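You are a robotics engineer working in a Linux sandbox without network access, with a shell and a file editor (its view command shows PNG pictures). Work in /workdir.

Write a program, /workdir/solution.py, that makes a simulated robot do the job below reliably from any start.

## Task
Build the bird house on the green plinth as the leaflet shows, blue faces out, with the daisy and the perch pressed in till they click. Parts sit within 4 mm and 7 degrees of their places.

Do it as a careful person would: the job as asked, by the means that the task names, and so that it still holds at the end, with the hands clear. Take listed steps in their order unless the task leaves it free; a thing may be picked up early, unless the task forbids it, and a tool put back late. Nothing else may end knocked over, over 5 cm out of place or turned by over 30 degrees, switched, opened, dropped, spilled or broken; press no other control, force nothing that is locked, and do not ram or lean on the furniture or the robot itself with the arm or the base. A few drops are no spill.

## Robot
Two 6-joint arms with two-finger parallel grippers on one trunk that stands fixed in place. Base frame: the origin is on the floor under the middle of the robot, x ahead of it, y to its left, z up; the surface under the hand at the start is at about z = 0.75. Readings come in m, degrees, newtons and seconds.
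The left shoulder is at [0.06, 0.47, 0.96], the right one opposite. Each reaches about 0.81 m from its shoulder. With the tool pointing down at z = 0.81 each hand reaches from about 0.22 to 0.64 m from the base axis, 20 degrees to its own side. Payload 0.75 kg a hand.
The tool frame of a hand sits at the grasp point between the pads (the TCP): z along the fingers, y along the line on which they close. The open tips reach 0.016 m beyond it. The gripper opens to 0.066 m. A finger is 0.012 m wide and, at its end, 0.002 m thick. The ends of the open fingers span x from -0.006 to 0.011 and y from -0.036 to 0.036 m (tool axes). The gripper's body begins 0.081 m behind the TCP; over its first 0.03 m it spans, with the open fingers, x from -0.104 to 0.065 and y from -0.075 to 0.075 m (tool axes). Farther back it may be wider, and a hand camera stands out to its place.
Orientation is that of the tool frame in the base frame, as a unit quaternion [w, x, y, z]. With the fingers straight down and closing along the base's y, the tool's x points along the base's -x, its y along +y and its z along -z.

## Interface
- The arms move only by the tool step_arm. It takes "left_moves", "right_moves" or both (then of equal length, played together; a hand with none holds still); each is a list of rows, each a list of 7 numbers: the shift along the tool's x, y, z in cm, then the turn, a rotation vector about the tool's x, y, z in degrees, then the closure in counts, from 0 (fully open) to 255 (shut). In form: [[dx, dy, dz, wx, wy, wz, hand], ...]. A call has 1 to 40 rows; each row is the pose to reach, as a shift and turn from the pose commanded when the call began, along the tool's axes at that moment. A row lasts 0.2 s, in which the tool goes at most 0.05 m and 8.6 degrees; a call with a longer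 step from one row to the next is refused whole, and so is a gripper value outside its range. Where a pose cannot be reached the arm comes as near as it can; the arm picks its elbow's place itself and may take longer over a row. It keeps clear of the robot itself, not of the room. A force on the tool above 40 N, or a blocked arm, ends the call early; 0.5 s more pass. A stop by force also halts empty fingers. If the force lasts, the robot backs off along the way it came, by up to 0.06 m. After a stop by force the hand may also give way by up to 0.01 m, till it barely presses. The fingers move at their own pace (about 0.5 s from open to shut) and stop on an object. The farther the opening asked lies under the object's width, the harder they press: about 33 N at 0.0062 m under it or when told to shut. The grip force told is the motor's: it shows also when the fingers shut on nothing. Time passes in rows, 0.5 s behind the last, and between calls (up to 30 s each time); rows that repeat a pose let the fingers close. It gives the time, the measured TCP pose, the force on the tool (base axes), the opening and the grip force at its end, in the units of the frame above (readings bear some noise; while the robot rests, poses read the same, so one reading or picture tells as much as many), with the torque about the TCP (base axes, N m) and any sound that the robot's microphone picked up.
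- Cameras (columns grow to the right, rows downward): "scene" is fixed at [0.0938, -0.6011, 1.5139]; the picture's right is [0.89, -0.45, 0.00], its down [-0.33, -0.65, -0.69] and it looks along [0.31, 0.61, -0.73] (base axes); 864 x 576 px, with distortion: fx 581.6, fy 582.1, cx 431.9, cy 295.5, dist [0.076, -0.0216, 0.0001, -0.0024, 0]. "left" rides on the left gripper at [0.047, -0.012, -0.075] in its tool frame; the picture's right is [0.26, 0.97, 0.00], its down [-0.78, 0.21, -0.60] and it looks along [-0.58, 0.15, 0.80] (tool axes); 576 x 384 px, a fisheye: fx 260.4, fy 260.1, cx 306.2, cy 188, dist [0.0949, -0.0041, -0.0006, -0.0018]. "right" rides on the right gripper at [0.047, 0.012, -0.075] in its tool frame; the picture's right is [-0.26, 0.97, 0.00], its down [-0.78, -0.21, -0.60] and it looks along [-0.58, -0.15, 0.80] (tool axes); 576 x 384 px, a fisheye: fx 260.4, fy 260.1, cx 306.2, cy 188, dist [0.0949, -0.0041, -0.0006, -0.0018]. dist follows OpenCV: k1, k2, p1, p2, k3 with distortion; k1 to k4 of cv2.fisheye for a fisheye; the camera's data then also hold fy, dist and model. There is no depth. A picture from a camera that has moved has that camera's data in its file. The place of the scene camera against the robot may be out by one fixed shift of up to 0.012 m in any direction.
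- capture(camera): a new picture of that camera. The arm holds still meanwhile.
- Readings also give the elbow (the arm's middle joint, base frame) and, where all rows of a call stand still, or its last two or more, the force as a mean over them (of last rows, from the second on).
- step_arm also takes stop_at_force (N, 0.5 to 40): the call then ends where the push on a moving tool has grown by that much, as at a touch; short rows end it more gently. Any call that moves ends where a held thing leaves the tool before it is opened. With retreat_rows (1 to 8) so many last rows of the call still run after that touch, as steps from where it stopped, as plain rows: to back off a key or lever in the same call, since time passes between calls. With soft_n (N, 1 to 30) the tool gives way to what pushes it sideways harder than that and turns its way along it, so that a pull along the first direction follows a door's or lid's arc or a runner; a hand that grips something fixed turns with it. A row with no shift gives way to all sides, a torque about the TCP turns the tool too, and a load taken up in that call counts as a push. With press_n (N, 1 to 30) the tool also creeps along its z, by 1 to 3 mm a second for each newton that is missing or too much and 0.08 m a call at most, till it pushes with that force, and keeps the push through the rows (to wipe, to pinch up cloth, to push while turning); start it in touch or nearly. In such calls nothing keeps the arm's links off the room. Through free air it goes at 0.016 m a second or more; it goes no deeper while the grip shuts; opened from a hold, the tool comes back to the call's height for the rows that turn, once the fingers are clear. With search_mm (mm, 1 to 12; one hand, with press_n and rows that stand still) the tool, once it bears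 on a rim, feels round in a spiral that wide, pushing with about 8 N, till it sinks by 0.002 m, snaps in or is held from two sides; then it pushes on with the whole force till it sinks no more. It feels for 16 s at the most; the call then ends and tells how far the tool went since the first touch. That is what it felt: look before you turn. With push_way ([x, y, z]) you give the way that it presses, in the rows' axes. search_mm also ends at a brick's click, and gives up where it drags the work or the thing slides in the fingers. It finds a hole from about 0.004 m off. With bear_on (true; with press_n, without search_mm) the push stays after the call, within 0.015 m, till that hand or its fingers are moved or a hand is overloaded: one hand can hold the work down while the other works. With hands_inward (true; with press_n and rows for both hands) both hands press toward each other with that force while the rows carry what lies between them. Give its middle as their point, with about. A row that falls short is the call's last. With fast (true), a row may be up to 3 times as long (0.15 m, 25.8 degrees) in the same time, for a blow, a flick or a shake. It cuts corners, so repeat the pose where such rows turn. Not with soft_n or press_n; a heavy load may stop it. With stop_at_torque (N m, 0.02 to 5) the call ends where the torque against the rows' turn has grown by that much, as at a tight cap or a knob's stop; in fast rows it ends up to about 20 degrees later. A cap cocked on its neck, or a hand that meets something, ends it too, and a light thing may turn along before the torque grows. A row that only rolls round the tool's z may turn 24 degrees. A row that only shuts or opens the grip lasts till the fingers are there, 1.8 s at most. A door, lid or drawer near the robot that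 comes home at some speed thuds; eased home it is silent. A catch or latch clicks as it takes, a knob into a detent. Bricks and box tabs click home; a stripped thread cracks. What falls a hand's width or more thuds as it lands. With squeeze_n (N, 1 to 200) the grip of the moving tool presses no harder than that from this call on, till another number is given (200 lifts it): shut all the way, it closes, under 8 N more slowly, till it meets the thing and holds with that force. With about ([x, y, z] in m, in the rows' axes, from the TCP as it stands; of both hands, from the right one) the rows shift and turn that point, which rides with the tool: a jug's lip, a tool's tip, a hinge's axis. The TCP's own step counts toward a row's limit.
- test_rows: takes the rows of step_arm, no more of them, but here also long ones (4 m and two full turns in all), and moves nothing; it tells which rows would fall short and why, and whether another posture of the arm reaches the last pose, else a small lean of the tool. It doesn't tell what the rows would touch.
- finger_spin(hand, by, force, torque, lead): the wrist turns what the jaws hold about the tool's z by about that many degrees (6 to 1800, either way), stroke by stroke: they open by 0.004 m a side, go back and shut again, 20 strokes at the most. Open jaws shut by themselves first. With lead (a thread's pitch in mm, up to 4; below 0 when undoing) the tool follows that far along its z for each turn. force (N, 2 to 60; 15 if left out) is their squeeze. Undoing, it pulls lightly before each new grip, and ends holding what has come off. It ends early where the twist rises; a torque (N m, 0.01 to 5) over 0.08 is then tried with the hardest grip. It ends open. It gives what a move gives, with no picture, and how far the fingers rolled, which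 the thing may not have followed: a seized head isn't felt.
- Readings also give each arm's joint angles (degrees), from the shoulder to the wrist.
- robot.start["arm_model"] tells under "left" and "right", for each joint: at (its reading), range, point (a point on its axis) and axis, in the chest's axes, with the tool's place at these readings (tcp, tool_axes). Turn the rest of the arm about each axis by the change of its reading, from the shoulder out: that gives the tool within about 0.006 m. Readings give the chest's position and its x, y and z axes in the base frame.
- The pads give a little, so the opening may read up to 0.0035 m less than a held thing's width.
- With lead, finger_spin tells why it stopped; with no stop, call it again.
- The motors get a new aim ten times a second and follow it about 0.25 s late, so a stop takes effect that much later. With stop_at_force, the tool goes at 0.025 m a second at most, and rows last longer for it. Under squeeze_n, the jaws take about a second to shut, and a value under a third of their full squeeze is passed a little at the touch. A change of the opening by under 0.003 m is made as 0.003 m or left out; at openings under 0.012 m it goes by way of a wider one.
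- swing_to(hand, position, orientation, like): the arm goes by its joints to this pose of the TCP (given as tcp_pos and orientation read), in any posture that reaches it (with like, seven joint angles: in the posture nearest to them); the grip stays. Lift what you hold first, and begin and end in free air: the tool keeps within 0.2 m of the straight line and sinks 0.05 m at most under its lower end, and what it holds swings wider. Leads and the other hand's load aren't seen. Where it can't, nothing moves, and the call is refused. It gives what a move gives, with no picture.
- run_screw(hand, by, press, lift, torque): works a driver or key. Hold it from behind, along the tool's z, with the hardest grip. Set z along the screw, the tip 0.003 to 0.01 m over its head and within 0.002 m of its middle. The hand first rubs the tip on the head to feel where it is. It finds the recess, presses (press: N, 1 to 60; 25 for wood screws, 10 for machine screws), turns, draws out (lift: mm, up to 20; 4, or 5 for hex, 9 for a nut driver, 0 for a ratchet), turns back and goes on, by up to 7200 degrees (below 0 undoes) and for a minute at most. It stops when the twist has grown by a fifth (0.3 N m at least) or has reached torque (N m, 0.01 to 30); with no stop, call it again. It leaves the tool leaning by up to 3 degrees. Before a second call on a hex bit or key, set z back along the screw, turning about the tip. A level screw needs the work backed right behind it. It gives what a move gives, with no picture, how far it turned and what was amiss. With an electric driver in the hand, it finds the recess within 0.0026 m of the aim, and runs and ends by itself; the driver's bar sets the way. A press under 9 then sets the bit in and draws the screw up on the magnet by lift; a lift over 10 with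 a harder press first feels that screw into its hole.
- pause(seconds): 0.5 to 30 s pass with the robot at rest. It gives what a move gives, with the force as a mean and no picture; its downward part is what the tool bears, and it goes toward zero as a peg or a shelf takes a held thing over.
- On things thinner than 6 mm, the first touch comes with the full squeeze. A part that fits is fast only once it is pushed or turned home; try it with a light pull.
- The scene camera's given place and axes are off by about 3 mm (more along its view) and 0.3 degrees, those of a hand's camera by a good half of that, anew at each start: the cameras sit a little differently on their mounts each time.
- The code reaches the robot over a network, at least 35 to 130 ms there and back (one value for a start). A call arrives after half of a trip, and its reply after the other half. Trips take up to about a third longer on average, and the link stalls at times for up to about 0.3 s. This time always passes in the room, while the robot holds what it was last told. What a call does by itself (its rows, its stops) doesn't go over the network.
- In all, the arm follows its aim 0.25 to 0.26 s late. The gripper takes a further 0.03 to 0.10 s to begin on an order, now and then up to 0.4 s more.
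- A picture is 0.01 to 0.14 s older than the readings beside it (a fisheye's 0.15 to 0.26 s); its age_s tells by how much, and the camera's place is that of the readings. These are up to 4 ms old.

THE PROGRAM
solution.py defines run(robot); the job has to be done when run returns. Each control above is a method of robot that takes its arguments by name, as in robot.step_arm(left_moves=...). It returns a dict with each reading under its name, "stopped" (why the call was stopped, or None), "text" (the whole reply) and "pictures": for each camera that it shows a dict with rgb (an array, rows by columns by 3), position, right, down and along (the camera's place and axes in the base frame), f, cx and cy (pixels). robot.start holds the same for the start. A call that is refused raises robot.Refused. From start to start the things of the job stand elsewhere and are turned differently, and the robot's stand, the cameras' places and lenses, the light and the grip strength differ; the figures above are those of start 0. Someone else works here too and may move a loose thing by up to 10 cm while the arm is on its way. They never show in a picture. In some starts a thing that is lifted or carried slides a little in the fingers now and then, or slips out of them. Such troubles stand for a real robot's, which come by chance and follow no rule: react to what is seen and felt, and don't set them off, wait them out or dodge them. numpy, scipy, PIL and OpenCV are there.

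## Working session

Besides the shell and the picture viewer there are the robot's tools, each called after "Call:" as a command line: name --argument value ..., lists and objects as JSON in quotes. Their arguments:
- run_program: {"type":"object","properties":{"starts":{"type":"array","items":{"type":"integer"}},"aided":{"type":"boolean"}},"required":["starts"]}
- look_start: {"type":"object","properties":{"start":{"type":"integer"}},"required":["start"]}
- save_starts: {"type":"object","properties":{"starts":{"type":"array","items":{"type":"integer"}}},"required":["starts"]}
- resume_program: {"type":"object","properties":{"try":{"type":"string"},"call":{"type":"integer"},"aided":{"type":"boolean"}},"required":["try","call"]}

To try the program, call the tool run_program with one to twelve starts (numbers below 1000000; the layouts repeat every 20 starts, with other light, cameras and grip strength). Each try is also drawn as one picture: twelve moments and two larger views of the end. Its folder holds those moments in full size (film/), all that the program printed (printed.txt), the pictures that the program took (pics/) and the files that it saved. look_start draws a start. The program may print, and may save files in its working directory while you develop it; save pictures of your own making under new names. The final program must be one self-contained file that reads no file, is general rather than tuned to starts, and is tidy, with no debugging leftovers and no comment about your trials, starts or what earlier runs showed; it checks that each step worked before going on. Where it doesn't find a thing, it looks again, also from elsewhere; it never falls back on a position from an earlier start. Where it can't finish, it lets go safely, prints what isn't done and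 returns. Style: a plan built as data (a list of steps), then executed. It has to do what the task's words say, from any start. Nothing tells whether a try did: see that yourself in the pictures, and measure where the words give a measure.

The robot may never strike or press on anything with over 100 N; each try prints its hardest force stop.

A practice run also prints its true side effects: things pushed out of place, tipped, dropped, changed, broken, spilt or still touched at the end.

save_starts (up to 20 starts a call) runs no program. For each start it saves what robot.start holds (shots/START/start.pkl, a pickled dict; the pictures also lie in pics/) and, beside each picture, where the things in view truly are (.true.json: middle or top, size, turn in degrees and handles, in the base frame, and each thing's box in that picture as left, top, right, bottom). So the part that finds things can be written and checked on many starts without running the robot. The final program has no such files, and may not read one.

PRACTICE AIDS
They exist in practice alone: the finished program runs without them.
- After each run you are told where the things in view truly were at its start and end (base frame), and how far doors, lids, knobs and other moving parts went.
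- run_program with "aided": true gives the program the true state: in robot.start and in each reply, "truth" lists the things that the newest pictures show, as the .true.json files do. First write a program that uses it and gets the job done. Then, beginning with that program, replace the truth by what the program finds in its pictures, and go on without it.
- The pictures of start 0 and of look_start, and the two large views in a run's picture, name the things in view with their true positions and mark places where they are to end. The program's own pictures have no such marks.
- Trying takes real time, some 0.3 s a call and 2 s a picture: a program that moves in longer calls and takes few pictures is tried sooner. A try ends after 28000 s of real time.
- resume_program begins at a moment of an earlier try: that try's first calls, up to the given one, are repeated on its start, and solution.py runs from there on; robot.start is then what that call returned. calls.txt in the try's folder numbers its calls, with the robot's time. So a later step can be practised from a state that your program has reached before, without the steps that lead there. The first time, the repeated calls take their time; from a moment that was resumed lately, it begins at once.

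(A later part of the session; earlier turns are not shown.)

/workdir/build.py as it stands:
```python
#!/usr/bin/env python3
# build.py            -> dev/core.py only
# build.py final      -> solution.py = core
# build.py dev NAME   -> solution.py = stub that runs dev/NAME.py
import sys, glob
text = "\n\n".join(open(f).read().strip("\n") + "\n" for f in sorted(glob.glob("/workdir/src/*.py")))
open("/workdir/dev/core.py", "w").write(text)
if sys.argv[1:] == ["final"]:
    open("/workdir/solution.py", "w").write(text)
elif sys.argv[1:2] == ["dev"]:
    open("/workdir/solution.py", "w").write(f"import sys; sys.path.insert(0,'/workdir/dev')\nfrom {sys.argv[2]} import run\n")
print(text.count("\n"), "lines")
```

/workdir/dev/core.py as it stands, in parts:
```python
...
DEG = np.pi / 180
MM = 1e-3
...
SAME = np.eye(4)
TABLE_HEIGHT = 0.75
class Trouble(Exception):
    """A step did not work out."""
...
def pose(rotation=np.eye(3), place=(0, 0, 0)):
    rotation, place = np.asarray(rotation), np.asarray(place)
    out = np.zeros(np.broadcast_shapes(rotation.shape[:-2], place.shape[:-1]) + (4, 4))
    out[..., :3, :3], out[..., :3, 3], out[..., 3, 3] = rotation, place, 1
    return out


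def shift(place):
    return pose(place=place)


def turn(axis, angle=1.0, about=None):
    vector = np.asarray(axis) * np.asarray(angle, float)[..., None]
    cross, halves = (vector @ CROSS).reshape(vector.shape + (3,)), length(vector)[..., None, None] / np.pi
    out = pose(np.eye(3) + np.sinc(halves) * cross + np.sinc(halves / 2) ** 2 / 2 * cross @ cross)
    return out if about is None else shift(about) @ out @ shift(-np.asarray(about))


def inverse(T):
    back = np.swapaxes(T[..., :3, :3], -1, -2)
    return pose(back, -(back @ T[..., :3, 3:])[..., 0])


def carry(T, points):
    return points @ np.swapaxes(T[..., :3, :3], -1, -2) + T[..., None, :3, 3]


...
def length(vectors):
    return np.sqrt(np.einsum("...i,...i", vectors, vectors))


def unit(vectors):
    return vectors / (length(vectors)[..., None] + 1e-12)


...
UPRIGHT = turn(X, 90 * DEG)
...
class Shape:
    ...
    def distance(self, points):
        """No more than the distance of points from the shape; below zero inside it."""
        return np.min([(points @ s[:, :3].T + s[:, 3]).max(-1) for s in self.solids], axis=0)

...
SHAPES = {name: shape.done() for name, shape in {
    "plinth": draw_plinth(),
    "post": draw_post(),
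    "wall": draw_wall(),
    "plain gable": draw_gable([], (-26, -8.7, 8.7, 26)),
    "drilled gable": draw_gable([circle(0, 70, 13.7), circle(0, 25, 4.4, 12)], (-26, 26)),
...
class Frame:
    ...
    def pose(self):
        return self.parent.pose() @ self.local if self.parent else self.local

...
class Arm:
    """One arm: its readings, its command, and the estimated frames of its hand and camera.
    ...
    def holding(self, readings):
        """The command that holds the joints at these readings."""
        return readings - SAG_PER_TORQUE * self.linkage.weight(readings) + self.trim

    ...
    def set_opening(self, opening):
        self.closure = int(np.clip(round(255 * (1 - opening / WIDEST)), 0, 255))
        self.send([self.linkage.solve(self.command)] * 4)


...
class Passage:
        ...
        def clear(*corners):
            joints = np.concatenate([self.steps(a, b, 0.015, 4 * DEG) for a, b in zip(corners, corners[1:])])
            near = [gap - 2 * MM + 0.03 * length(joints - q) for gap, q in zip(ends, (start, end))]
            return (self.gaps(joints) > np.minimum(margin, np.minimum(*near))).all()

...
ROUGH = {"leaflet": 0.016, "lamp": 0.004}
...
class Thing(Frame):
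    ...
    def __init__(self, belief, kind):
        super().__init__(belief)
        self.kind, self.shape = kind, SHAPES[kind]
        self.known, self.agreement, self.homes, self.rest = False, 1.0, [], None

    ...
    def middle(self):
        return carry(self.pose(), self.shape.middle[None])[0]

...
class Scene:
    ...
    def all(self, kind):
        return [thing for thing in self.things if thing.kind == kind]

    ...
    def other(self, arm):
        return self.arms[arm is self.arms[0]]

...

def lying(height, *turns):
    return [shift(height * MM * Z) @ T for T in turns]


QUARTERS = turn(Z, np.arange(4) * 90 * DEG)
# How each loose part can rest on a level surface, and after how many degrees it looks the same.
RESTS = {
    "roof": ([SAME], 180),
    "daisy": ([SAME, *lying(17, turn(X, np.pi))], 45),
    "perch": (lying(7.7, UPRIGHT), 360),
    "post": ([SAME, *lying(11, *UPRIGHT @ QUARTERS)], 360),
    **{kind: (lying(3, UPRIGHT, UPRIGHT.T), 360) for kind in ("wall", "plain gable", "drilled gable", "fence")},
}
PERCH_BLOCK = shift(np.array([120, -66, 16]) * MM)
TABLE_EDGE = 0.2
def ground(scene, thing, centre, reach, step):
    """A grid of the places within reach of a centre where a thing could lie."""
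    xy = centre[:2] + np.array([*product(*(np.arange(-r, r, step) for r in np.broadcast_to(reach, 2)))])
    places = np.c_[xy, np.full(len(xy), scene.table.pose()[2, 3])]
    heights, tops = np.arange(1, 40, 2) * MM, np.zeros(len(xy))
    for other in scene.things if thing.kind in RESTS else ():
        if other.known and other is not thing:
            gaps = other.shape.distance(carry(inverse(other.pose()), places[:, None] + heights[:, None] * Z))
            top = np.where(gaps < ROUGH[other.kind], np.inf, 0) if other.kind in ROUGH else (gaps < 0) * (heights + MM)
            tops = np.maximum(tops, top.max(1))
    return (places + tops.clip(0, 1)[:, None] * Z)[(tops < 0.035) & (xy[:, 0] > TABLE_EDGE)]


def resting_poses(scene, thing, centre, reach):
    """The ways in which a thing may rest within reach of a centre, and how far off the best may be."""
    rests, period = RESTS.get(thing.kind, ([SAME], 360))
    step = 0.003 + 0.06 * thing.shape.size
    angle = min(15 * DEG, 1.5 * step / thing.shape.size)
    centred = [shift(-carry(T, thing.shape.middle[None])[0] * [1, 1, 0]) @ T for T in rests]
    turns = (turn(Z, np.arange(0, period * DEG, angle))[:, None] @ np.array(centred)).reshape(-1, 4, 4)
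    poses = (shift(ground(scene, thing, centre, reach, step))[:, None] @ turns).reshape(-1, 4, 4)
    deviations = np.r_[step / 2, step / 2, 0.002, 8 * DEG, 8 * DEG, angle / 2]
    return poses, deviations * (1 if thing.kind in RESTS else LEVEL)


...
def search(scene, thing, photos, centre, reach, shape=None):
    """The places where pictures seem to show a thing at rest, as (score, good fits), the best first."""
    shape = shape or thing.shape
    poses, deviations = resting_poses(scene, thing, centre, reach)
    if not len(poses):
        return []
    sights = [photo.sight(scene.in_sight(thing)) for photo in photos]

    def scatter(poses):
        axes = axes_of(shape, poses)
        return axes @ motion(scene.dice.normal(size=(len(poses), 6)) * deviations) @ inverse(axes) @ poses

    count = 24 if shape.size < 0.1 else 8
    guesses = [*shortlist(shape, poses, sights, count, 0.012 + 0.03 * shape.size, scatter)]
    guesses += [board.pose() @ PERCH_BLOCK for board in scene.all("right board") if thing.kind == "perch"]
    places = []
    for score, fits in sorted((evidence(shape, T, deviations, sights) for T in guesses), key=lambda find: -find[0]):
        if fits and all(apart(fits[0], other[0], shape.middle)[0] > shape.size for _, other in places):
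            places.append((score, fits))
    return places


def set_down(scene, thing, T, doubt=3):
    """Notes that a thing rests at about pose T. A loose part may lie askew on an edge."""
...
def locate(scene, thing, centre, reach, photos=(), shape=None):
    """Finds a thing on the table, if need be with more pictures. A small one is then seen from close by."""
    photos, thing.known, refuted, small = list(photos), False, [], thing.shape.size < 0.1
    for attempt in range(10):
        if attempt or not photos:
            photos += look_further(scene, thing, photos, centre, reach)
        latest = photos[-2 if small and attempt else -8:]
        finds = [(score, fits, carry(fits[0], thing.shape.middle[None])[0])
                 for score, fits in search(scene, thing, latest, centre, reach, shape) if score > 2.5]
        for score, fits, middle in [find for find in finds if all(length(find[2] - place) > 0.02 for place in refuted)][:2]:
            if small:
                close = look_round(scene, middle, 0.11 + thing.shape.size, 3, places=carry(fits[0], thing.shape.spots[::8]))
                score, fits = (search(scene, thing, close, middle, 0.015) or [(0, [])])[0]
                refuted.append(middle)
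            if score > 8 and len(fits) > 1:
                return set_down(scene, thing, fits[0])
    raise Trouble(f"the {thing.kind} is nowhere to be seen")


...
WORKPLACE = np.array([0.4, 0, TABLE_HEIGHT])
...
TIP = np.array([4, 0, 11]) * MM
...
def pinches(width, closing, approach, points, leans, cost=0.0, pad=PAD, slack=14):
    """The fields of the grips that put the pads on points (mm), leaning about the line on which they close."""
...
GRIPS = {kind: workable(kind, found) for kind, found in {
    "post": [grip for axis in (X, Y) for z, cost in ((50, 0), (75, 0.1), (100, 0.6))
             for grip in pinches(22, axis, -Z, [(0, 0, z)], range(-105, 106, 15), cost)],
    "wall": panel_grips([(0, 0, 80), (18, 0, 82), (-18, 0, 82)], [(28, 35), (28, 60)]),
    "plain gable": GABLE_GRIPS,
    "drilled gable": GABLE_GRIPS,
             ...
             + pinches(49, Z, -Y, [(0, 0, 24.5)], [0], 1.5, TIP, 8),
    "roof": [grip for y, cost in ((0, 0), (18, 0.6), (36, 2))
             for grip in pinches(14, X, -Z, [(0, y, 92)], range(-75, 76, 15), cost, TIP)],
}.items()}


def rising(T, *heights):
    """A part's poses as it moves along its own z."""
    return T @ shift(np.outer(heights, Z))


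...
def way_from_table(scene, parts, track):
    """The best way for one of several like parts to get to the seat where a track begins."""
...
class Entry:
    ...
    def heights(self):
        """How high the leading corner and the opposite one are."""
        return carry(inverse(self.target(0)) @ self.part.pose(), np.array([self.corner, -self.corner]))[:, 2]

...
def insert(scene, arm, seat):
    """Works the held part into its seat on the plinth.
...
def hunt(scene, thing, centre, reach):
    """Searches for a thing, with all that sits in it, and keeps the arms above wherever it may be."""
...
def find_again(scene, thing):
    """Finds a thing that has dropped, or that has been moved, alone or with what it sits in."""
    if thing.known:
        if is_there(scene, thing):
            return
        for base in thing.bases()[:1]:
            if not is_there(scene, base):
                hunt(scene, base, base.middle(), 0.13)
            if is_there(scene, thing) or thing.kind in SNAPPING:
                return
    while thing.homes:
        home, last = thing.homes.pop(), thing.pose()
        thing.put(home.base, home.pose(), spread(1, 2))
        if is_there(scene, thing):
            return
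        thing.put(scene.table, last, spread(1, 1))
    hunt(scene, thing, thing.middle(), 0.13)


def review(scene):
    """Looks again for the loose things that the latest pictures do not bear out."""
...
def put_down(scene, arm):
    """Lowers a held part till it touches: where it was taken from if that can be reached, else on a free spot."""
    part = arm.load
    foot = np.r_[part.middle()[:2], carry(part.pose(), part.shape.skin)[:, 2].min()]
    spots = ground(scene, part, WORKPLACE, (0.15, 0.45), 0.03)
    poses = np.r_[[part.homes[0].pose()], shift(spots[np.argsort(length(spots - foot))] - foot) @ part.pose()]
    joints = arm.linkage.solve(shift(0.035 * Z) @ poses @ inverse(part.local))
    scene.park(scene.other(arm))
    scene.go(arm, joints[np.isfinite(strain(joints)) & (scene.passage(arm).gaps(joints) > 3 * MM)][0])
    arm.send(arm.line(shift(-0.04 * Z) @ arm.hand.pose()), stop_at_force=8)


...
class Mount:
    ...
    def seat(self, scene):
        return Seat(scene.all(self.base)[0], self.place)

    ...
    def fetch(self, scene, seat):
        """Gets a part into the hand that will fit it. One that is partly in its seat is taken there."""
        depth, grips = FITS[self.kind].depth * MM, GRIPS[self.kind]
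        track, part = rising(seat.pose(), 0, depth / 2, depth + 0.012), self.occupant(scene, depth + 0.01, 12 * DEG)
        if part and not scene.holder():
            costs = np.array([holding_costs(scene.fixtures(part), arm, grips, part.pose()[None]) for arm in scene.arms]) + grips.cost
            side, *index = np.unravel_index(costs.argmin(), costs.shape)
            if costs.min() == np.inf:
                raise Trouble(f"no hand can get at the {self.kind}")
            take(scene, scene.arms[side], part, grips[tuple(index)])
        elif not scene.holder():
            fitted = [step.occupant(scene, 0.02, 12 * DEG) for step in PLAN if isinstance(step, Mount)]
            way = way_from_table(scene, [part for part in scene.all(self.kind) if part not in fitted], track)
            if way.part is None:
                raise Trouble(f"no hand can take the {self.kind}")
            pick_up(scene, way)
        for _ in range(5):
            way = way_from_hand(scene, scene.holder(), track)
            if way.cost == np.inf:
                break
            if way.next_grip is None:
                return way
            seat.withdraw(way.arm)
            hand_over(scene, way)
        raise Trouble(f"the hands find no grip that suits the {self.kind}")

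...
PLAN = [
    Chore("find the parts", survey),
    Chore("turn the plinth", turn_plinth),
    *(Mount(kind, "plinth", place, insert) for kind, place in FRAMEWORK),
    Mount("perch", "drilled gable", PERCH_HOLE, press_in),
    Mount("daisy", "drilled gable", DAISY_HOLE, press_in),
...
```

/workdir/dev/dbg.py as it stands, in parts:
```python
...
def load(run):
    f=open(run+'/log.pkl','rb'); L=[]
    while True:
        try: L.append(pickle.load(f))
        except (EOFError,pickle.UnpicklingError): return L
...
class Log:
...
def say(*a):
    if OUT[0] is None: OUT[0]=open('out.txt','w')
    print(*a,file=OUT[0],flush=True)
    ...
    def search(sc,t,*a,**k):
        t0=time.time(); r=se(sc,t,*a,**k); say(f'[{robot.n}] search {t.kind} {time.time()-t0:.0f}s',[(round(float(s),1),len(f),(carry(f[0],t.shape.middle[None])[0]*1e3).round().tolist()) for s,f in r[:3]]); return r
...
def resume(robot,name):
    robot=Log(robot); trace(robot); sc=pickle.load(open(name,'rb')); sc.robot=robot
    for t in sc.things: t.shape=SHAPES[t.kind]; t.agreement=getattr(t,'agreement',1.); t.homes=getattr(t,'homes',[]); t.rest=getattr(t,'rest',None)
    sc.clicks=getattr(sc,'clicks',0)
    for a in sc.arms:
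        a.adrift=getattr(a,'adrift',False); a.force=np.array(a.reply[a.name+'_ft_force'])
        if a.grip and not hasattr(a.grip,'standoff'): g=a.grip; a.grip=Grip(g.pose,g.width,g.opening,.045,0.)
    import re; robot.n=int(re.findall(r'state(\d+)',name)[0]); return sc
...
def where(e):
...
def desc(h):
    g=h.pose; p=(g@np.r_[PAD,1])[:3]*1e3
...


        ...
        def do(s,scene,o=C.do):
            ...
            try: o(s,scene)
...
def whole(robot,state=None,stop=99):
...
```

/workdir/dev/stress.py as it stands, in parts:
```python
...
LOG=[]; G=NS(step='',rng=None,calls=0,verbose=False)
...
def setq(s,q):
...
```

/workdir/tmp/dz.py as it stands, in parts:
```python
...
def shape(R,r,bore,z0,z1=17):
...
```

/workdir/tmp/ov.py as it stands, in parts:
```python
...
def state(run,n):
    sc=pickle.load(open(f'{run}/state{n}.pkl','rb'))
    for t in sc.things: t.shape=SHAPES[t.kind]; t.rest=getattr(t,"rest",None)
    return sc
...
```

View /workdir/tmp/a.jpg

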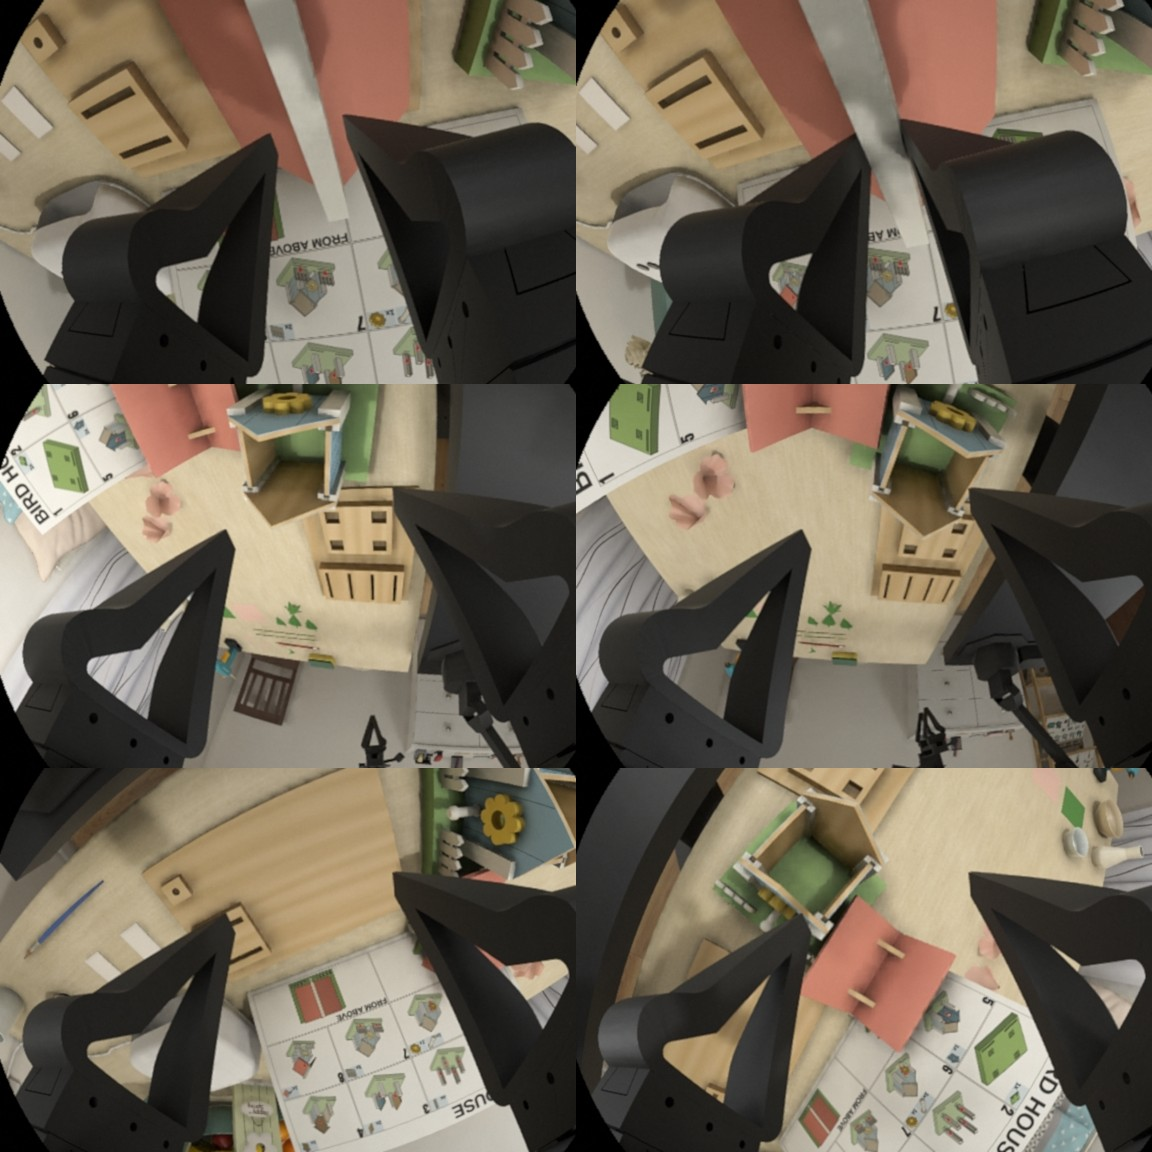

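```bash
cd /workdir; cat > tmp/b4.py <<'EOF'
import sys; sys.path[:0]=['dev','tmp']
from ov import *
import re
for run in sorted(glob.glob('runs/04[12689]_*')+glob.glob('runs/05[013]_*')):
    try: t=open(run+'/out.txt').read()
    except: continue
    s=[]; first=False; st=None
    for l in t.split('\n'):
        if m:=re.search(r'=== .* step (\d+) ',l): st=m[1]
        if m:=re.search(r'(pick_up|hand_over) \(\d+s\) \[([^\]]*)\]mm \[([^\]]*)\]',l):
            first=True; a=np.array(m[2].split(),float); b=np.array(m[3].split(),float)
            if m[1]=='pick_up' and (length(a)>3 or length(b)>6): s.append(f'L{st}:{a.round().astype(int)}{length(b):.0f}d')
        if first and (m:=re.search(r'seen .* slip \[([^\]]*)\]\[([^\]]*)\]',l)):
            first=False; a=np.array(m[1].split(),float); b=np.array(m[2].split(),float)
            if length(a)>2 or length(b)>4: s.append(f'C{st}:{a.round().astype(int)}{length(b):.0f}d')
    if s: print(run[5:],*s)
EOF
python3 tmp/b4.py | sed 's/\[ */[/g; s/  */ /g'; sed -n 120,200p dev/dbg.py
```

```text
041_start5 L2:[1 0 -8]1d L4:[1 0 -6]1d C4:[1 0 3]1d L9:[0 13 1]6d C9:[2 0 -1]2d C10:[1 0 2]1d
041_start7 C5:[-1 0 2]1d C11:[0 0 6]1d
042_start26 L8:[-3 0 0]1d L9:[-5 1 -1]2d C14:[2 0 -1]0d
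042_start31 L10:[0 -7 -4]11d L13:[-3 0 1]0d
042_start33 L7:[1 12 0]7d C7:[0 -2 -1]7d L9:[0 12 1]6d C9:[2 0 -1]1d
046_start55 C3:[0 0 3]1d L8:[0 -10 0]5d C8:[0 0 3]4d
046_start56 L10:[1 -4 -2]1d L13:[-2 0 2]1d C13:[-1 0 2]1d
046_start58 L3:[-3 4 -1]3d C5:[2 0 2]1d C13:[0 0 1]4d
046_start59 L10:[-1 3 -1]3d
048_start60 C10:[1 0 -1]9d
048_start63 L9:[0 13 1]6d C13:[2 0 4]1d
048_start64 L10:[-2 -5 -4]1d
048_start75 L12:[9 0 -2]8d C12:[-1 0 2]3d
048_start77 C9:[2 0 3]2d
049_start61 L5:[0 5 1]2d
049_start65 C7:[-2 0 1]0d
049_start68 L4:[1 1 -6]1d C7:[1 0 2]1d L8:[5 1 0]3d
049_start95 L2:[1 0 -7]1d C5:[0 0 2]1d C9:[-2 0 4]1d
050_start66 L6:[-4 1 -7]2d C6:[-3 1 9]2d L7:[22 0 -14]12d C7:[-2 1 2]8d C8:[0 0 2]2d C11:[-1 0 5]2d
050_start67 L2:[3 0 -29]2d
050_start69 L8:[-4 1 -3]2d
050_start70 L2:[-1 2 -9]2d C8:[-1 0 5]0d C12:[2 0 3]1d
050_start72 L8:[3 0 1]1d
050_start73 L2:[-1 -3 -9]1d L3:[1 0 -29]0d C3:[0 0 0]4d L6:[3 0 -5]7d C6:[5 3 19]8d L9:[1 0 -6]2d C9:[10 2 25]9d
051_start81 L2:[-1 4 -16]3d
051_start83 L6:[-1 -1 -3]5d C6:[0 0 5]15d
051_start97 C6:[1 0 2]0d C7:[-1 0 1]7d L10:[1 5 -2]0d
051_start99 C3:[0 0 3]1d L5:[0 -1 -5]0d C9:[-1 0 6]2d
053_start121 C4:[1 0 2]1d L5:[0 -1 -5]3d L8:[-2 0 -6]1d C8:[9 0 10]2d C11:[1 0 5]1d C14:[1 0 3]0d
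053_start124 C7:[0 0 -2]2d
053_start135 L9:[-3 0 0]2d C13:[0 0 4]1d
053_start139 L6:[0 0 5]1d L8:[8 2 1]3d C9:[0 0 5]2d C12:[2 0 2]1d C13:[2 0 5]2d
        g,h=st(sc,e); say('  steady',g.kind,desc(h)); return g,h
    core.steadying=steadying
    m=core.measure
    def measure(sc,arm,seat,part):
        pl=sc.all('plinth')[0]; b=part.local.copy(); p0=pl.pose(); m(sc,arm,seat,part)
        d=twist(shift(-PAD)@part.local@inverse(b)@shift(PAD))
        say(f'[{robot.n}]   seen',where(LAST[0]) if LAST[0] and LAST[0].part is part else '',f'slip {(d[:3]*1e3).round(1)}{(d[3:]/DEG).round(1)} plinth {(twist(inverse(p0)@pl.pose())[[0,1,5]]*[1e3,1e3,57.3]).round(1)}',rel(inverse(GAB)@seat.base.local) if seat.base is not pl else '')
    core.measure=measure
LAST=[None]
def desc(h):
    g=h.pose; p=(g@np.r_[PAD,1])[:3]*1e3
    return f'{np.degrees(np.arccos(np.clip(-g[2,2],-1,1))):.0f}deg@{p.round()}w{h.width*1e3:.0f}'


def instrument(robot,sc,done):
    """full-run logging: steps, ways, troubles, truth moves, friction data, saved states"""
    trace_fit(robot); T0=time.time()
    def stamp(): return f'[{robot.n}] {time.time()-T0:.0f}s'
    sc.cpu=time.process_time()
    def keep(): sc.done=[PLAN.index(s) for s in done]; save(sc,f'state{robot.n}.pkl')
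    for C in (Chore,Mount):
        def do(s,scene,o=C.do):
            keep(); i=PLAN.index(s); say(f'=== {stamp()} step {i} {s.name} cpu {time.process_time():.0f}')
            if i>=STOP[0] or len(FAILS)>=MAXFAIL[0]: raise SystemExit
            try: o(s,scene)
            except Exception as e: say(f'!!! {stamp()}',e if isinstance(e,Trouble) else traceback.format_exc()); FAILS.append(i); raise
            if i==0: report(scene)
            if i>1:
                p=s.occupant(scene,.05,1); w,a=s.seat(scene).error(p) if p else (9,9); say(f'  final {w*1e3:.1f}mm {a/DEG:.1f}deg', '' if s.holds(scene) else 'OFF')
        C.do=do
    def wrap(name,after=None,before=None):
        o=getattr(core,name)
        def f(*a,**k):
            t=time.time()
            if before: say(f'  {stamp()} {name}',before(*a))
            try: r=o(*a,**k)
            except Trouble as e: say(f'  {stamp()} {name} failed:',e); raise
            if after: say(f'  {stamp()} {name} ({time.time()-t:.0f}s)',after(r,*a))
            return r
        setattr(core,name,f)
    way=lambda w,*a: f'{w.cost:.1f} '+(f'{w.arm.name} {desc(w.grip)} > {w.next_grip and desc(w.next_grip)}' if w.arm else '')
    wrap('way_from_table',way); wrap('way_from_hand',way)
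    wrap('best_stand',lambda T,*a:f'{T[:2,3].round(3)} {heading(T)/DEG:.0f}')
    wrap('stroke',lambda r,*a:f'{r[0].name} {desc(r[1])} {r[2][0][:2,3].round(3)} {heading(r[2][0])/DEG:.0f} -> {r[2][-1][:2,3].round(3)} {heading(r[2][-1])/DEG:.0f}')
    if DROPS:
        mv=Arm.move
        def move(s,*a,**k):
            mv(s,*a,**k)
            if s.load and s.load.kind in DROPS and sys._getframe(1).f_code.co_name=='pick_up':
                DROPS.remove(s.load.kind); say(f'  [{robot.n}] DROP',s.load.kind); s.set_opening(s.opening+.005); s.set_opening(0)
        Arm.move=move
    wrap('pick_up',lambda r,sc,w:rel(w.grip.pose@w.part.local)+f' w{w.arm.opening*1e3:.1f}')
    wrap('hand_over',lambda r,sc,w:rel(w.next_grip.pose@w.part.local)+f' w{sc.other(w.arm).opening*1e3:.1f}')
    wrap('hunt',lambda r,sc,t,*a:(t.middle()*1e3).round(),lambda sc,t,c,*a:f'{t.kind} {(c*1e3).round()}')
    wrap('is_there',lambda r,sc,t:f'{t.kind} {r}'); wrap('check_hold',lambda r,sc,a:rel(a.grip.pose@a.load.local) if a.load else 'LEFT BEHIND')
    rc=core.recover
    def recover(scene,e):
        keep(); say(f'  {stamp()} recover')
        try: rc(scene,e)
        except Exception as e2:
            say(f'!!! {stamp()} recovering',e2 if isinstance(e2,Trouble) else traceback.format_exc()); FAILS.extend([-1,-1])
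            if len(FAILS)>=MAXFAIL[0]: raise SystemExit
            raise
    core.recover=recover
    fo=Arm.follow; F=open('follow.pkl','wb')
    def follow(s,joints,push=0.0,relax=True):
        q0=s.linkage.read.copy(); tr=s.trim.copy(); left=fo(s,joints,push,relax)
        if relax: pickle.dump((robot.n,s.name,q0,s.to_readings(joints),left,tr,s.linkage.weight(s.linkage.read),s.load and s.load.kind,getattr(s,'aims',None)),F); F.flush()
        return left
    Arm.follow=follow
    se=Arm.send
    def send(s,aims,**k): s.aims=np.array(aims); se(s,aims,**k)
    Arm.send=send
    last={}
    def truth(r):
        for t in r.get('truth') or []:
            if 'centre' not in t: continue
            c=np.array(t['centre']); L=last.setdefault(t['name'],[])
            if not any(length(c-p)<.006 for p in L):
                kinds=[k for k in SHAPES if k.split()[-1] in t['name']]
                mine=[th for th in sc.things if th.kind in kinds and th.known]
```

```bash
cd /workdir; cat src/74_survey.py; cat dev/drop.py; sed -n 200,240p dev/dbg.py
```

```text
# ------------------------------------------------------------------------------------ the first look

def at(x, y, z, degrees=0):
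    return shift(np.array([x, y, z]) * MM) @ turn(Z, degrees * DEG)


WORKPLACE = np.array([0.4, 0, TABLE_HEIGHT])
PANELS = ("wall", "wall", "drilled gable", "plain gable")
RACKS = {"left board": [("post", at(*xy, 13)) for xy in POST_RACK] + [("wall", at(*xy, 13)) for xy in PANEL_RACK],
         "right board": [("fence", at(*xy, 13)) for xy in FENCE_RACK]}


def calibrate(scene, arm, plinth):
    """Learns the arm's errors and the light's hue from views of the plinth, which is found on the way."""
    before, photos = [], []
    for attempt in range(10):
        point = plinth.middle() if plinth.known else WORKPLACE + scene.dice.normal(size=3) * [0.02, 0.04, 0] * attempt
        before.append(scene.face(arm, point, 0.36, [plinth] * plinth.known, before[-3:]))
        photo, = scene.observe([arm])
        if not plinth.known:
            for score, fits in search(scene, plinth, [photo], point, 0.2)[:1]:
                if score > 7:
                    set_down(scene, plinth, fits[0], doubt=25)
                    scene.learn(photo, plinth, scene.match(photo, plinth))
        if photo.shows(plinth) and photo.matches[plinth].edges > 120:
            cells = photo.view.patches(plinth.shape, photo.matches[plinth].pose, scene.screens(arm, plinth))[0]
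            arm.cast = np.median(photo.view.hues[cells], axis=0) - PAINTS[GREEN][:2]
            photos.append(photo)
        if len(photos) == 3:
            return photos
    raise Trouble(f"the {arm.name} camera does not see the plinth")


def tell_apart(scene, photos, board, parts, places, turns):
    """Settles which of the parts stands at which place of a rack, and which way round."""
    scores = {}
    for (i, place), kind in product(enumerate(places), {part.kind for part in parts}):
        sights = [photo.sight(scene.in_sight(parts[i])) for photo in photos]
        tries = [(evidence(SHAPES[kind], board.pose() @ place @ T, spread(0.5, 1.5), sights)[0], T) for T in turns]
        scores[i, kind] = max(tries, key=lambda scored: scored[0])
    best = max(permutations(parts), key=lambda order: sum(scores[i, part.kind][0] for i, part in enumerate(order)))
    for i, part in enumerate(best):
        part.put(board, board.pose() @ places[i] @ scores[i, part.kind][1], spread(0.5, [2.5, 1, 1]))


def survey(scene):
    """Finds the plinth, then everything around it."""
    scene.things, scene.unseen = [], [(UNSEEN, SAME)]
    plinth, (left, right), photos = scene.add("plinth"), scene.arms, {}
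    for arm in scene.arms:
        arm.anchor()
    for arm, side in ((left, 1), (right, -1)):
        scene.park(scene.other(arm))
        photos[arm] = calibrate(scene, arm, plinth)
        photos[arm] += look_round(scene, plinth.middle() + 0.28 * side * Y, 0.36, 3, arm=arm)
    photos[right] += look_round(scene, plinth.middle() + [0.13, -0.45, 0], 0.4, 2, arm=right)
    centre, boards = plinth.middle(), {}
    locate(scene, scene.add("roof"), centre - 0.25 * Y, 0.2, photos[right])
    for arm, side, (kind, rack) in zip(scene.arms, (1, -1), RACKS.items()):
        board = boards[arm] = scene.add(kind)
        laden = board.shape.joined([(SHAPES[kind], T) for kind, T in rack])
        locate(scene, board, centre + 0.28 * side * Y, 0.13, photos[arm], laden)
        for (kind, T), panel in zip(rack, PANELS * 2):
            scene.add(panel if kind == "wall" else kind).put(board, board.pose() @ T, spread(0.5, [2.5, 1, 1]))
    for kind, offset in (("leaflet", (0.25, -0.23, 0)), ("lamp", (0.2, -0.55, 0))):
        thing = scene.add(kind)
        for _, fits in search(scene, thing, photos[right], centre + offset, 0.15)[:1]:
            set_down(scene, thing, fits[0])
    scene.unseen = [(STREWN, SAME), (SHAPES["perch"], boards[right].pose() @ PERCH_BLOCK)]
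    for kind, reach in (("daisy", 0.2), ("perch", 0.22)):
        locate(scene, scene.add(kind), boards[right].middle() - 0.06 * Y, reach, photos[right][-6:])
    scene.unseen = []
    board, places = boards[left], [T for _, T in RACKS["left board"]]
    parts = [thing for thing in scene.things if thing.parent is board]
    for which, turns in ((slice(0, 4), QUARTERS), (slice(4, 8), QUARTERS[::2])):
        middle = np.mean([part.middle() for part in parts[which]], axis=0)
        close = look_round(scene, middle, 0.2, 3, parts[which], left)
        tell_apart(scene, close, board, parts[which], places[which], turns)
from dbg import *
import os
def run(robot):
    n=int(os.getcwd().split('start')[-1]); MAXFAIL[0]=22
    DROPS.extend(['post','post','perch','daisy','fence','fence','roof']+(['wall','wall','plain gable','drilled gable'] if n%2 else []))
    whole(robot)
                mine=[th for th in sc.things if th.kind in kinds and th.known]
                if mine and not any(a.load in mine for a in sc.arms) and not any(length(th.middle()-c)<.022 for th in mine): say(f'  [{robot.n}] TRUTH',t['name'],(c*1e3).round(),t.get('yaw'),t.get('tilt'))
                L.append(c); del L[:-8]
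    robot.hook=truth
DROPS=[]; STOP=[99]; FAILS=[]; MAXFAIL=[5]
def whole(robot,state=None,stop=99):
    STOP[0]=stop
    if state: sc=resume(robot,state); robot=sc.robot; done={PLAN[i] for i in sc.done}
    else: robot=Log(robot); trace(robot); sc=Scene(robot); done=set()
    instrument(robot,sc,done)
    try: execute(sc,done)
    except SystemExit: return
    stand_back(sc)
    left=[PLAN.index(s) for s in PLAN if s not in done or not s.holds(sc)]; say('LEFT',left); print('left',left)
    for s in PLAN[2:]:
        p=s.occupant(sc,.05,1)
        if p: w,a=s.seat(sc).error(p); say(f'  {s.kind} {w*1e3:.1f}mm {a/DEG:.1f}deg')
```

```bash
cd /workdir; cat > tmp/e.py <<'EOF'
import sys; sys.path.insert(0,'tmp'); from ed import sub
sub('72','''def lying(height, *turns):
    return [shift(height * MM * Z) @ T for T in turns]


QUARTERS''','''QUARTERS''')
sub('72','''    "daisy": ([SAME, *lying(17, turn(X, np.pi))], 45),
    "perch": (lying(7.7, UPRIGHT), 360),
    "post": ([SAME, *lying(11, *UPRIGHT @ QUARTERS)], 360),
    **{kind: (lying(3, UPRIGHT, UPRIGHT.T), 360) for kind in ("wall", "plain gable", "drilled gable", "fence")},
}
''','''    "daisy": ([SAME, turn(X, np.pi)], 45),
    "perch": ([UPRIGHT], 360),
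    "post": ([SAME, *UPRIGHT @ QUARTERS], 360),
    **{kind: ([UPRIGHT, UPRIGHT.T], 360) for kind in ("wall", "plain gable", "drilled gable", "fence")},
}
# After a fall, the roof may also lie on a side or an end, or lean on something.
TUMBLED = {**RESTS, "roof": ([*turn(Y, np.linspace(0, np.pi, 8)), UPRIGHT], 360)}
''')
sub('72','''    for other in scene.things if thing.kind in RESTS else ():
        if other.known and other is not thing:
            gaps = other.shape.distance(carry(inverse(other.pose()), places[:, None] + heights[:, None] * Z))
            top = np.where(gaps < ROUGH[other.kind], np.inf, 0) if other.kind in ROUGH else (gaps < 0) * (heights + MM)
''','''    for other in scene.things if thing.kind in RESTS else ():
        if other.known and other is not thing:
            gaps = other.shape.distance(carry(inverse(other.pose()), places[:, None] + heights[:, None] * Z))
            top = np.where(gaps < ROUGH[other.kind] * thing.small, np.inf, 0) if other.kind in ROUGH else (gaps < 0) * (heights + MM)
''')
sub('72','''    rests, period = RESTS.get(thing.kind, ([SAME], 360))
''','''    rests, period = (TUMBLED if thing.parent else RESTS).get(thing.kind, ([SAME], 360))
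''')
sub('72','''    centred = [shift(-carry(T, thing.shape.middle[None])[0] * [1, 1, 0]) @ T for T in rests]
''','''    centred = [shift(-foot(thing.shape, T)) @ T for T in rests]
''')
sub('72','''def resting_poses(''','''def foot(shape, T):
    """The point under a shape's middle, at the height of its lowest point."""
    return np.r_[carry(T, shape.middle[None])[0, :2], carry(T, shape.skin)[:, 2].min()]


def resting_poses(''')
sub('72','''    photos, thing.known, refuted, small = list(photos), False, [], thing.shape.size < 0.1
''','''    photos, thing.known, refuted = list(photos), False, []
''')
sub('72','photos[-2 if small and attempt else -8:]','photos[-2 if thing.small and attempt else -8:]')
sub('72','            if small:\n','            if thing.small:\n')
sub('72','count = 24 if shape.size < 0.1 else 8','count = 24 if thing.small else 8')
sub('70','''        self.kind, self.shape = kind, SHAPES[kind]
''','''        self.kind, self.shape, self.small = kind, SHAPES[kind], SHAPES[kind].size < 0.1
''')
sub('85','''    foot = np.r_[part.middle()[:2], carry(part.pose(), part.shape.skin)[:, 2].min()]
    spots = ground(scene, part, WORKPLACE, (0.15, 0.45), 0.03)
    poses = np.r_[[part.homes[0].pose()], shift(spots[np.argsort(length(spots - foot))] - foot) @ part.pose()]
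''','''    ways = ground(scene, part, WORKPLACE, (0.15, 0.45), 0.03) - foot(part.shape, part.pose())
    poses = np.r_[[part.homes[0].pose()], shift(ways[np.argsort(length(ways))]) @ part.pose()]
''')
sub('85','''    hunt(scene, thing, thing.middle(), 0.13)


def review''','''    hunt(scene, thing, thing.middle(), max(0.13, thing.middle()[2] - TABLE_HEIGHT))


def review''')
sub('76','''    "roof": [grip for y, cost in ((0, 0), (18, 0.6), (36, 2))
             for grip in pinches(14, X, -Z, [(0, y, 92)], range(-75, 76, 15), cost, TIP)],
''','''    "roof": [grip for y, cost in ((0, 0), (18, 0.6), (36, 2))
             for grip in pinches(14, X, -Z, [(0, y, 84)], range(-75, 76, 15), cost, TIP)]
            + pinches(5, unit(X + Z), unit(Z - X), [(62, y, 16.5) for y in (0, 30, -30)], range(-60, 61, 20), 4)
            + [grip for end in (1, -1) for grip in pinches(5, unit(X + Z), -end * Y, [(45, end * 54, 33.5)], range(-60, 61, 20), 8)],
''')
sub('90','''            way = way_from_table(scene, [part for part in scene.all(self.kind) if part not in fitted], track)
''','''            loose = [part for part in scene.all(self.kind) if part.known and part not in fitted]
            if not loose:
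                raise Trouble(f"the {self.kind} is lost")
            way = way_from_table(scene, loose, track)
''')
EOF
python3 tmp/e.py; sed -i "s/t.rest=getattr(t,'rest',None)/t.rest=getattr(t,'rest',None); t.small=t.shape.size<.1/" dev/dbg.py; sed -i 's/t.rest=getattr(t,"rest",None)/t.rest=getattr(t,"rest",None); t.small=t.shape.size<.1/' tmp/ov.py; ./build.py; cat > tmp/b5.py <<'EOF'
import sys; sys.path[:0]=['dev','tmp']
from stress import *
import stress
print({k:round(s.size*1e3) for k,s in SHAPES.items()})
G_=GRIPS['roof']; print(len(G_.width),[desc(G_[i,0]) for i in range(0,len(G_.width),8)])
for run,n in (('053_start124',840),('049_start68',757)):
  for (x,y,roll,yaw) in ((None,0,0,0),(.5,-.17,180,0),(.38,-.3,126.5,0),(.38,-.3,126.5,90),(.38,-.3,126.5,180),(.38,-.3,126.5,270),(.38,-.3,None,20),(.38,-.3,None,200)):
    sc=state('runs/'+run,n); G.held={}; G.rng=np.random.default_rng(0); G.sig=[]; LOG.clear(); G.fails=0; G.seed=999; t0=time.time()
    for a in sc.arms: a.hand.local=SAME; a.trim=np.zeros(6); setq(a,a.holding(a.linkage.read))
    roof,=sc.all('roof')
    if x:
        T=turn(Z,yaw*DEG)@(UPRIGHT if roll is None else turn(Y,roll*DEG)); T=shift([x,y,.759]-foot(roof.shape,T))@T; set_down(sc,roof,T)
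    w=way_from_table(sc,[roof],rising(PLAN[14].seat(sc).pose(),0,.003,.018))
    try: PLAN[14].do(sc)
    except Exception as e: pass
    print(run,x,y,roll,yaw,f'{w.cost:.1f}',w.arm and (w.arm.name,desc(w.grip),w.next_grip and desc(w.next_grip)),G.sig,LOG[:3],f'{time.time()-t0:.0f}s',flush=True)
EOF
OMP_NUM_THREADS=1 python3 tmp/b5.py
```

```text
2520 lines
{'plinth': 128, 'post': 60, 'wall': 64, 'plain gable': 96, 'drilled gable': 96, 'fence': 41, 'daisy': 39, 'perch': 25, 'roof': 118, 'leaflet': 257, 'lamp': 64, 'left board': 184, 'right board': 183}
110 ['75deg@[ 0.  5. 84.]w14', '15deg@[ 0.  2. 89.]w14', '45deg@[ 0. -3. 88.]w14', '45deg@[ 0. 21. 88.]w14', '15deg@[ 0. 16. 89.]w14', '60deg@[ 0. 41. 86.]w14', '0deg@[ 0. 37. 89.]w14', '123deg@[62.  0. 16.]w5', '123deg@[62.  0. 16.]w5', '132deg@[62. 30. 16.]w5', '123deg@[ 62. -30.  16.]w5', '128deg@[45. 54. 34.]w5', '76deg@[45. 54. 34.]w5', '104deg@[ 45. -54.  34.]w5']
053_start124 None 0 0 0 0.6 ('right', '15deg@[ 0.  0. 89.]w14', None) [] [] 3s
053_start124 0.5 -0.17 180 0 8.8 ('right', '111deg@[ 62. -30.  16.]w5', '60deg@[-0. -4. 87.]w14') ['ro>'] [] 4s
053_start124 0.38 -0.3 126.5 0 7.7 ('right', '135deg@[-62.  30.  16.]w5', '60deg@[ 0.  5. 86.]w14') ['ro>'] [] 8s
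053_start124 0.38 -0.3 126.5 90 7.6 ('right', '135deg@[-62. -30.  16.]w5', '60deg@[-0. -5. 86.]w14') ['ro>'] ['14:!!! the plinth is not where it was'] 6s
053_start124 0.38 -0.3 126.5 180 7.6 ('right', '135deg@[-62. -30.  16.]w5', '60deg@[-0. -5. 86.]w14') ['ro>'] [] 8s
053_start124 0.38 -0.3 126.5 270 7.7 ('right', '135deg@[-62.  30.  16.]w5', '60deg@[ 0.  5. 86.]w14') ['ro>'] [] 6s
053_start124 0.38 -0.3 None 20 0.8 ('right', '30deg@[ 0.  2. 89.]w14', None) [] [] 3s
053_start124 0.38 -0.3 None 200 3.9 ('right', '60deg@[ 0.  5. 86.]w14', None) [] [] 6s
049_start68 None 0 0 0 1.0 ('right', '30deg@[ 0.  2. 89.]w14', None) [] [] 3s
049_start68 0.5 -0.17 180 0 7.0 ('right', '132deg@[ 62. -30.  16.]w5', '30deg@[ 0.  3. 88.]w14') ['ro>'] [] 4s
049_start68 0.38 -0.3 126.5 0 6.6 ('right', '135deg@[-62.  30.  16.]w5', '30deg@[ 0. -3. 88.]w14') ['ro>'] [] 4s
049_start68 0.38 -0.3 126.5 90 6.7 ('right', '135deg@[-62. -30.  16.]w5', '30deg@[-0. -3. 88.]w14') ['ro>'] [] 3s
049_start68 0.38 -0.3 126.5 180 6.7 ('right', '135deg@[-62. -30.  16.]w5', '30deg@[-0. -3. 88.]w14') ['ro>'] [] 3s
049_start68 0.38 -0.3 126.5 270 6.6 ('right', '135deg@[-62.  30.  16.]w5', '30deg@[ 0. -3. 88.]w14') ['ro>'] [] 4s
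049_start68 0.38 -0.3 None 20 1.4 ('right', '45deg@[ 0.  4. 87.]w14', None) [] [] 4s
049_start68 0.38 -0.3 None 200 1.0 ('right', '30deg@[ 0.  2. 89.]w14', None) [] [] 5s
```

```bash
cd /workdir; cat > dev/drop.py <<'EOF'
from dbg import *
import os
def run(robot):
    n=int(os.getcwd().split('start')[-1]); MAXFAIL[0]=9; todo=[(.45,.6,.7,.8,.9,1.)[n%6]]
    fo=Arm.follow
    def follow(s,way,*a,**k):
        if todo and s.load and s.load.kind=='roof' and sys._getframe(2).f_code.co_name=='approach' or todo and s.load and s.load.kind=='roof' and sys._getframe(3).f_code.co_name=='approach':
            f=todo.pop(); fo(s,way[:max(1,int(len(way)*f))]); say('  DROP roof',f,(s.load.middle()*1e3).round(),s.load.pose()[:3,2].round(2)); s.set_opening(s.opening+.008); s.set_opening(0)
        return fo(s,way,*a,**k)
    Arm.follow=follow
    whole(robot)
EOF
./build.py dev drop
```

```text
2520 lines
```

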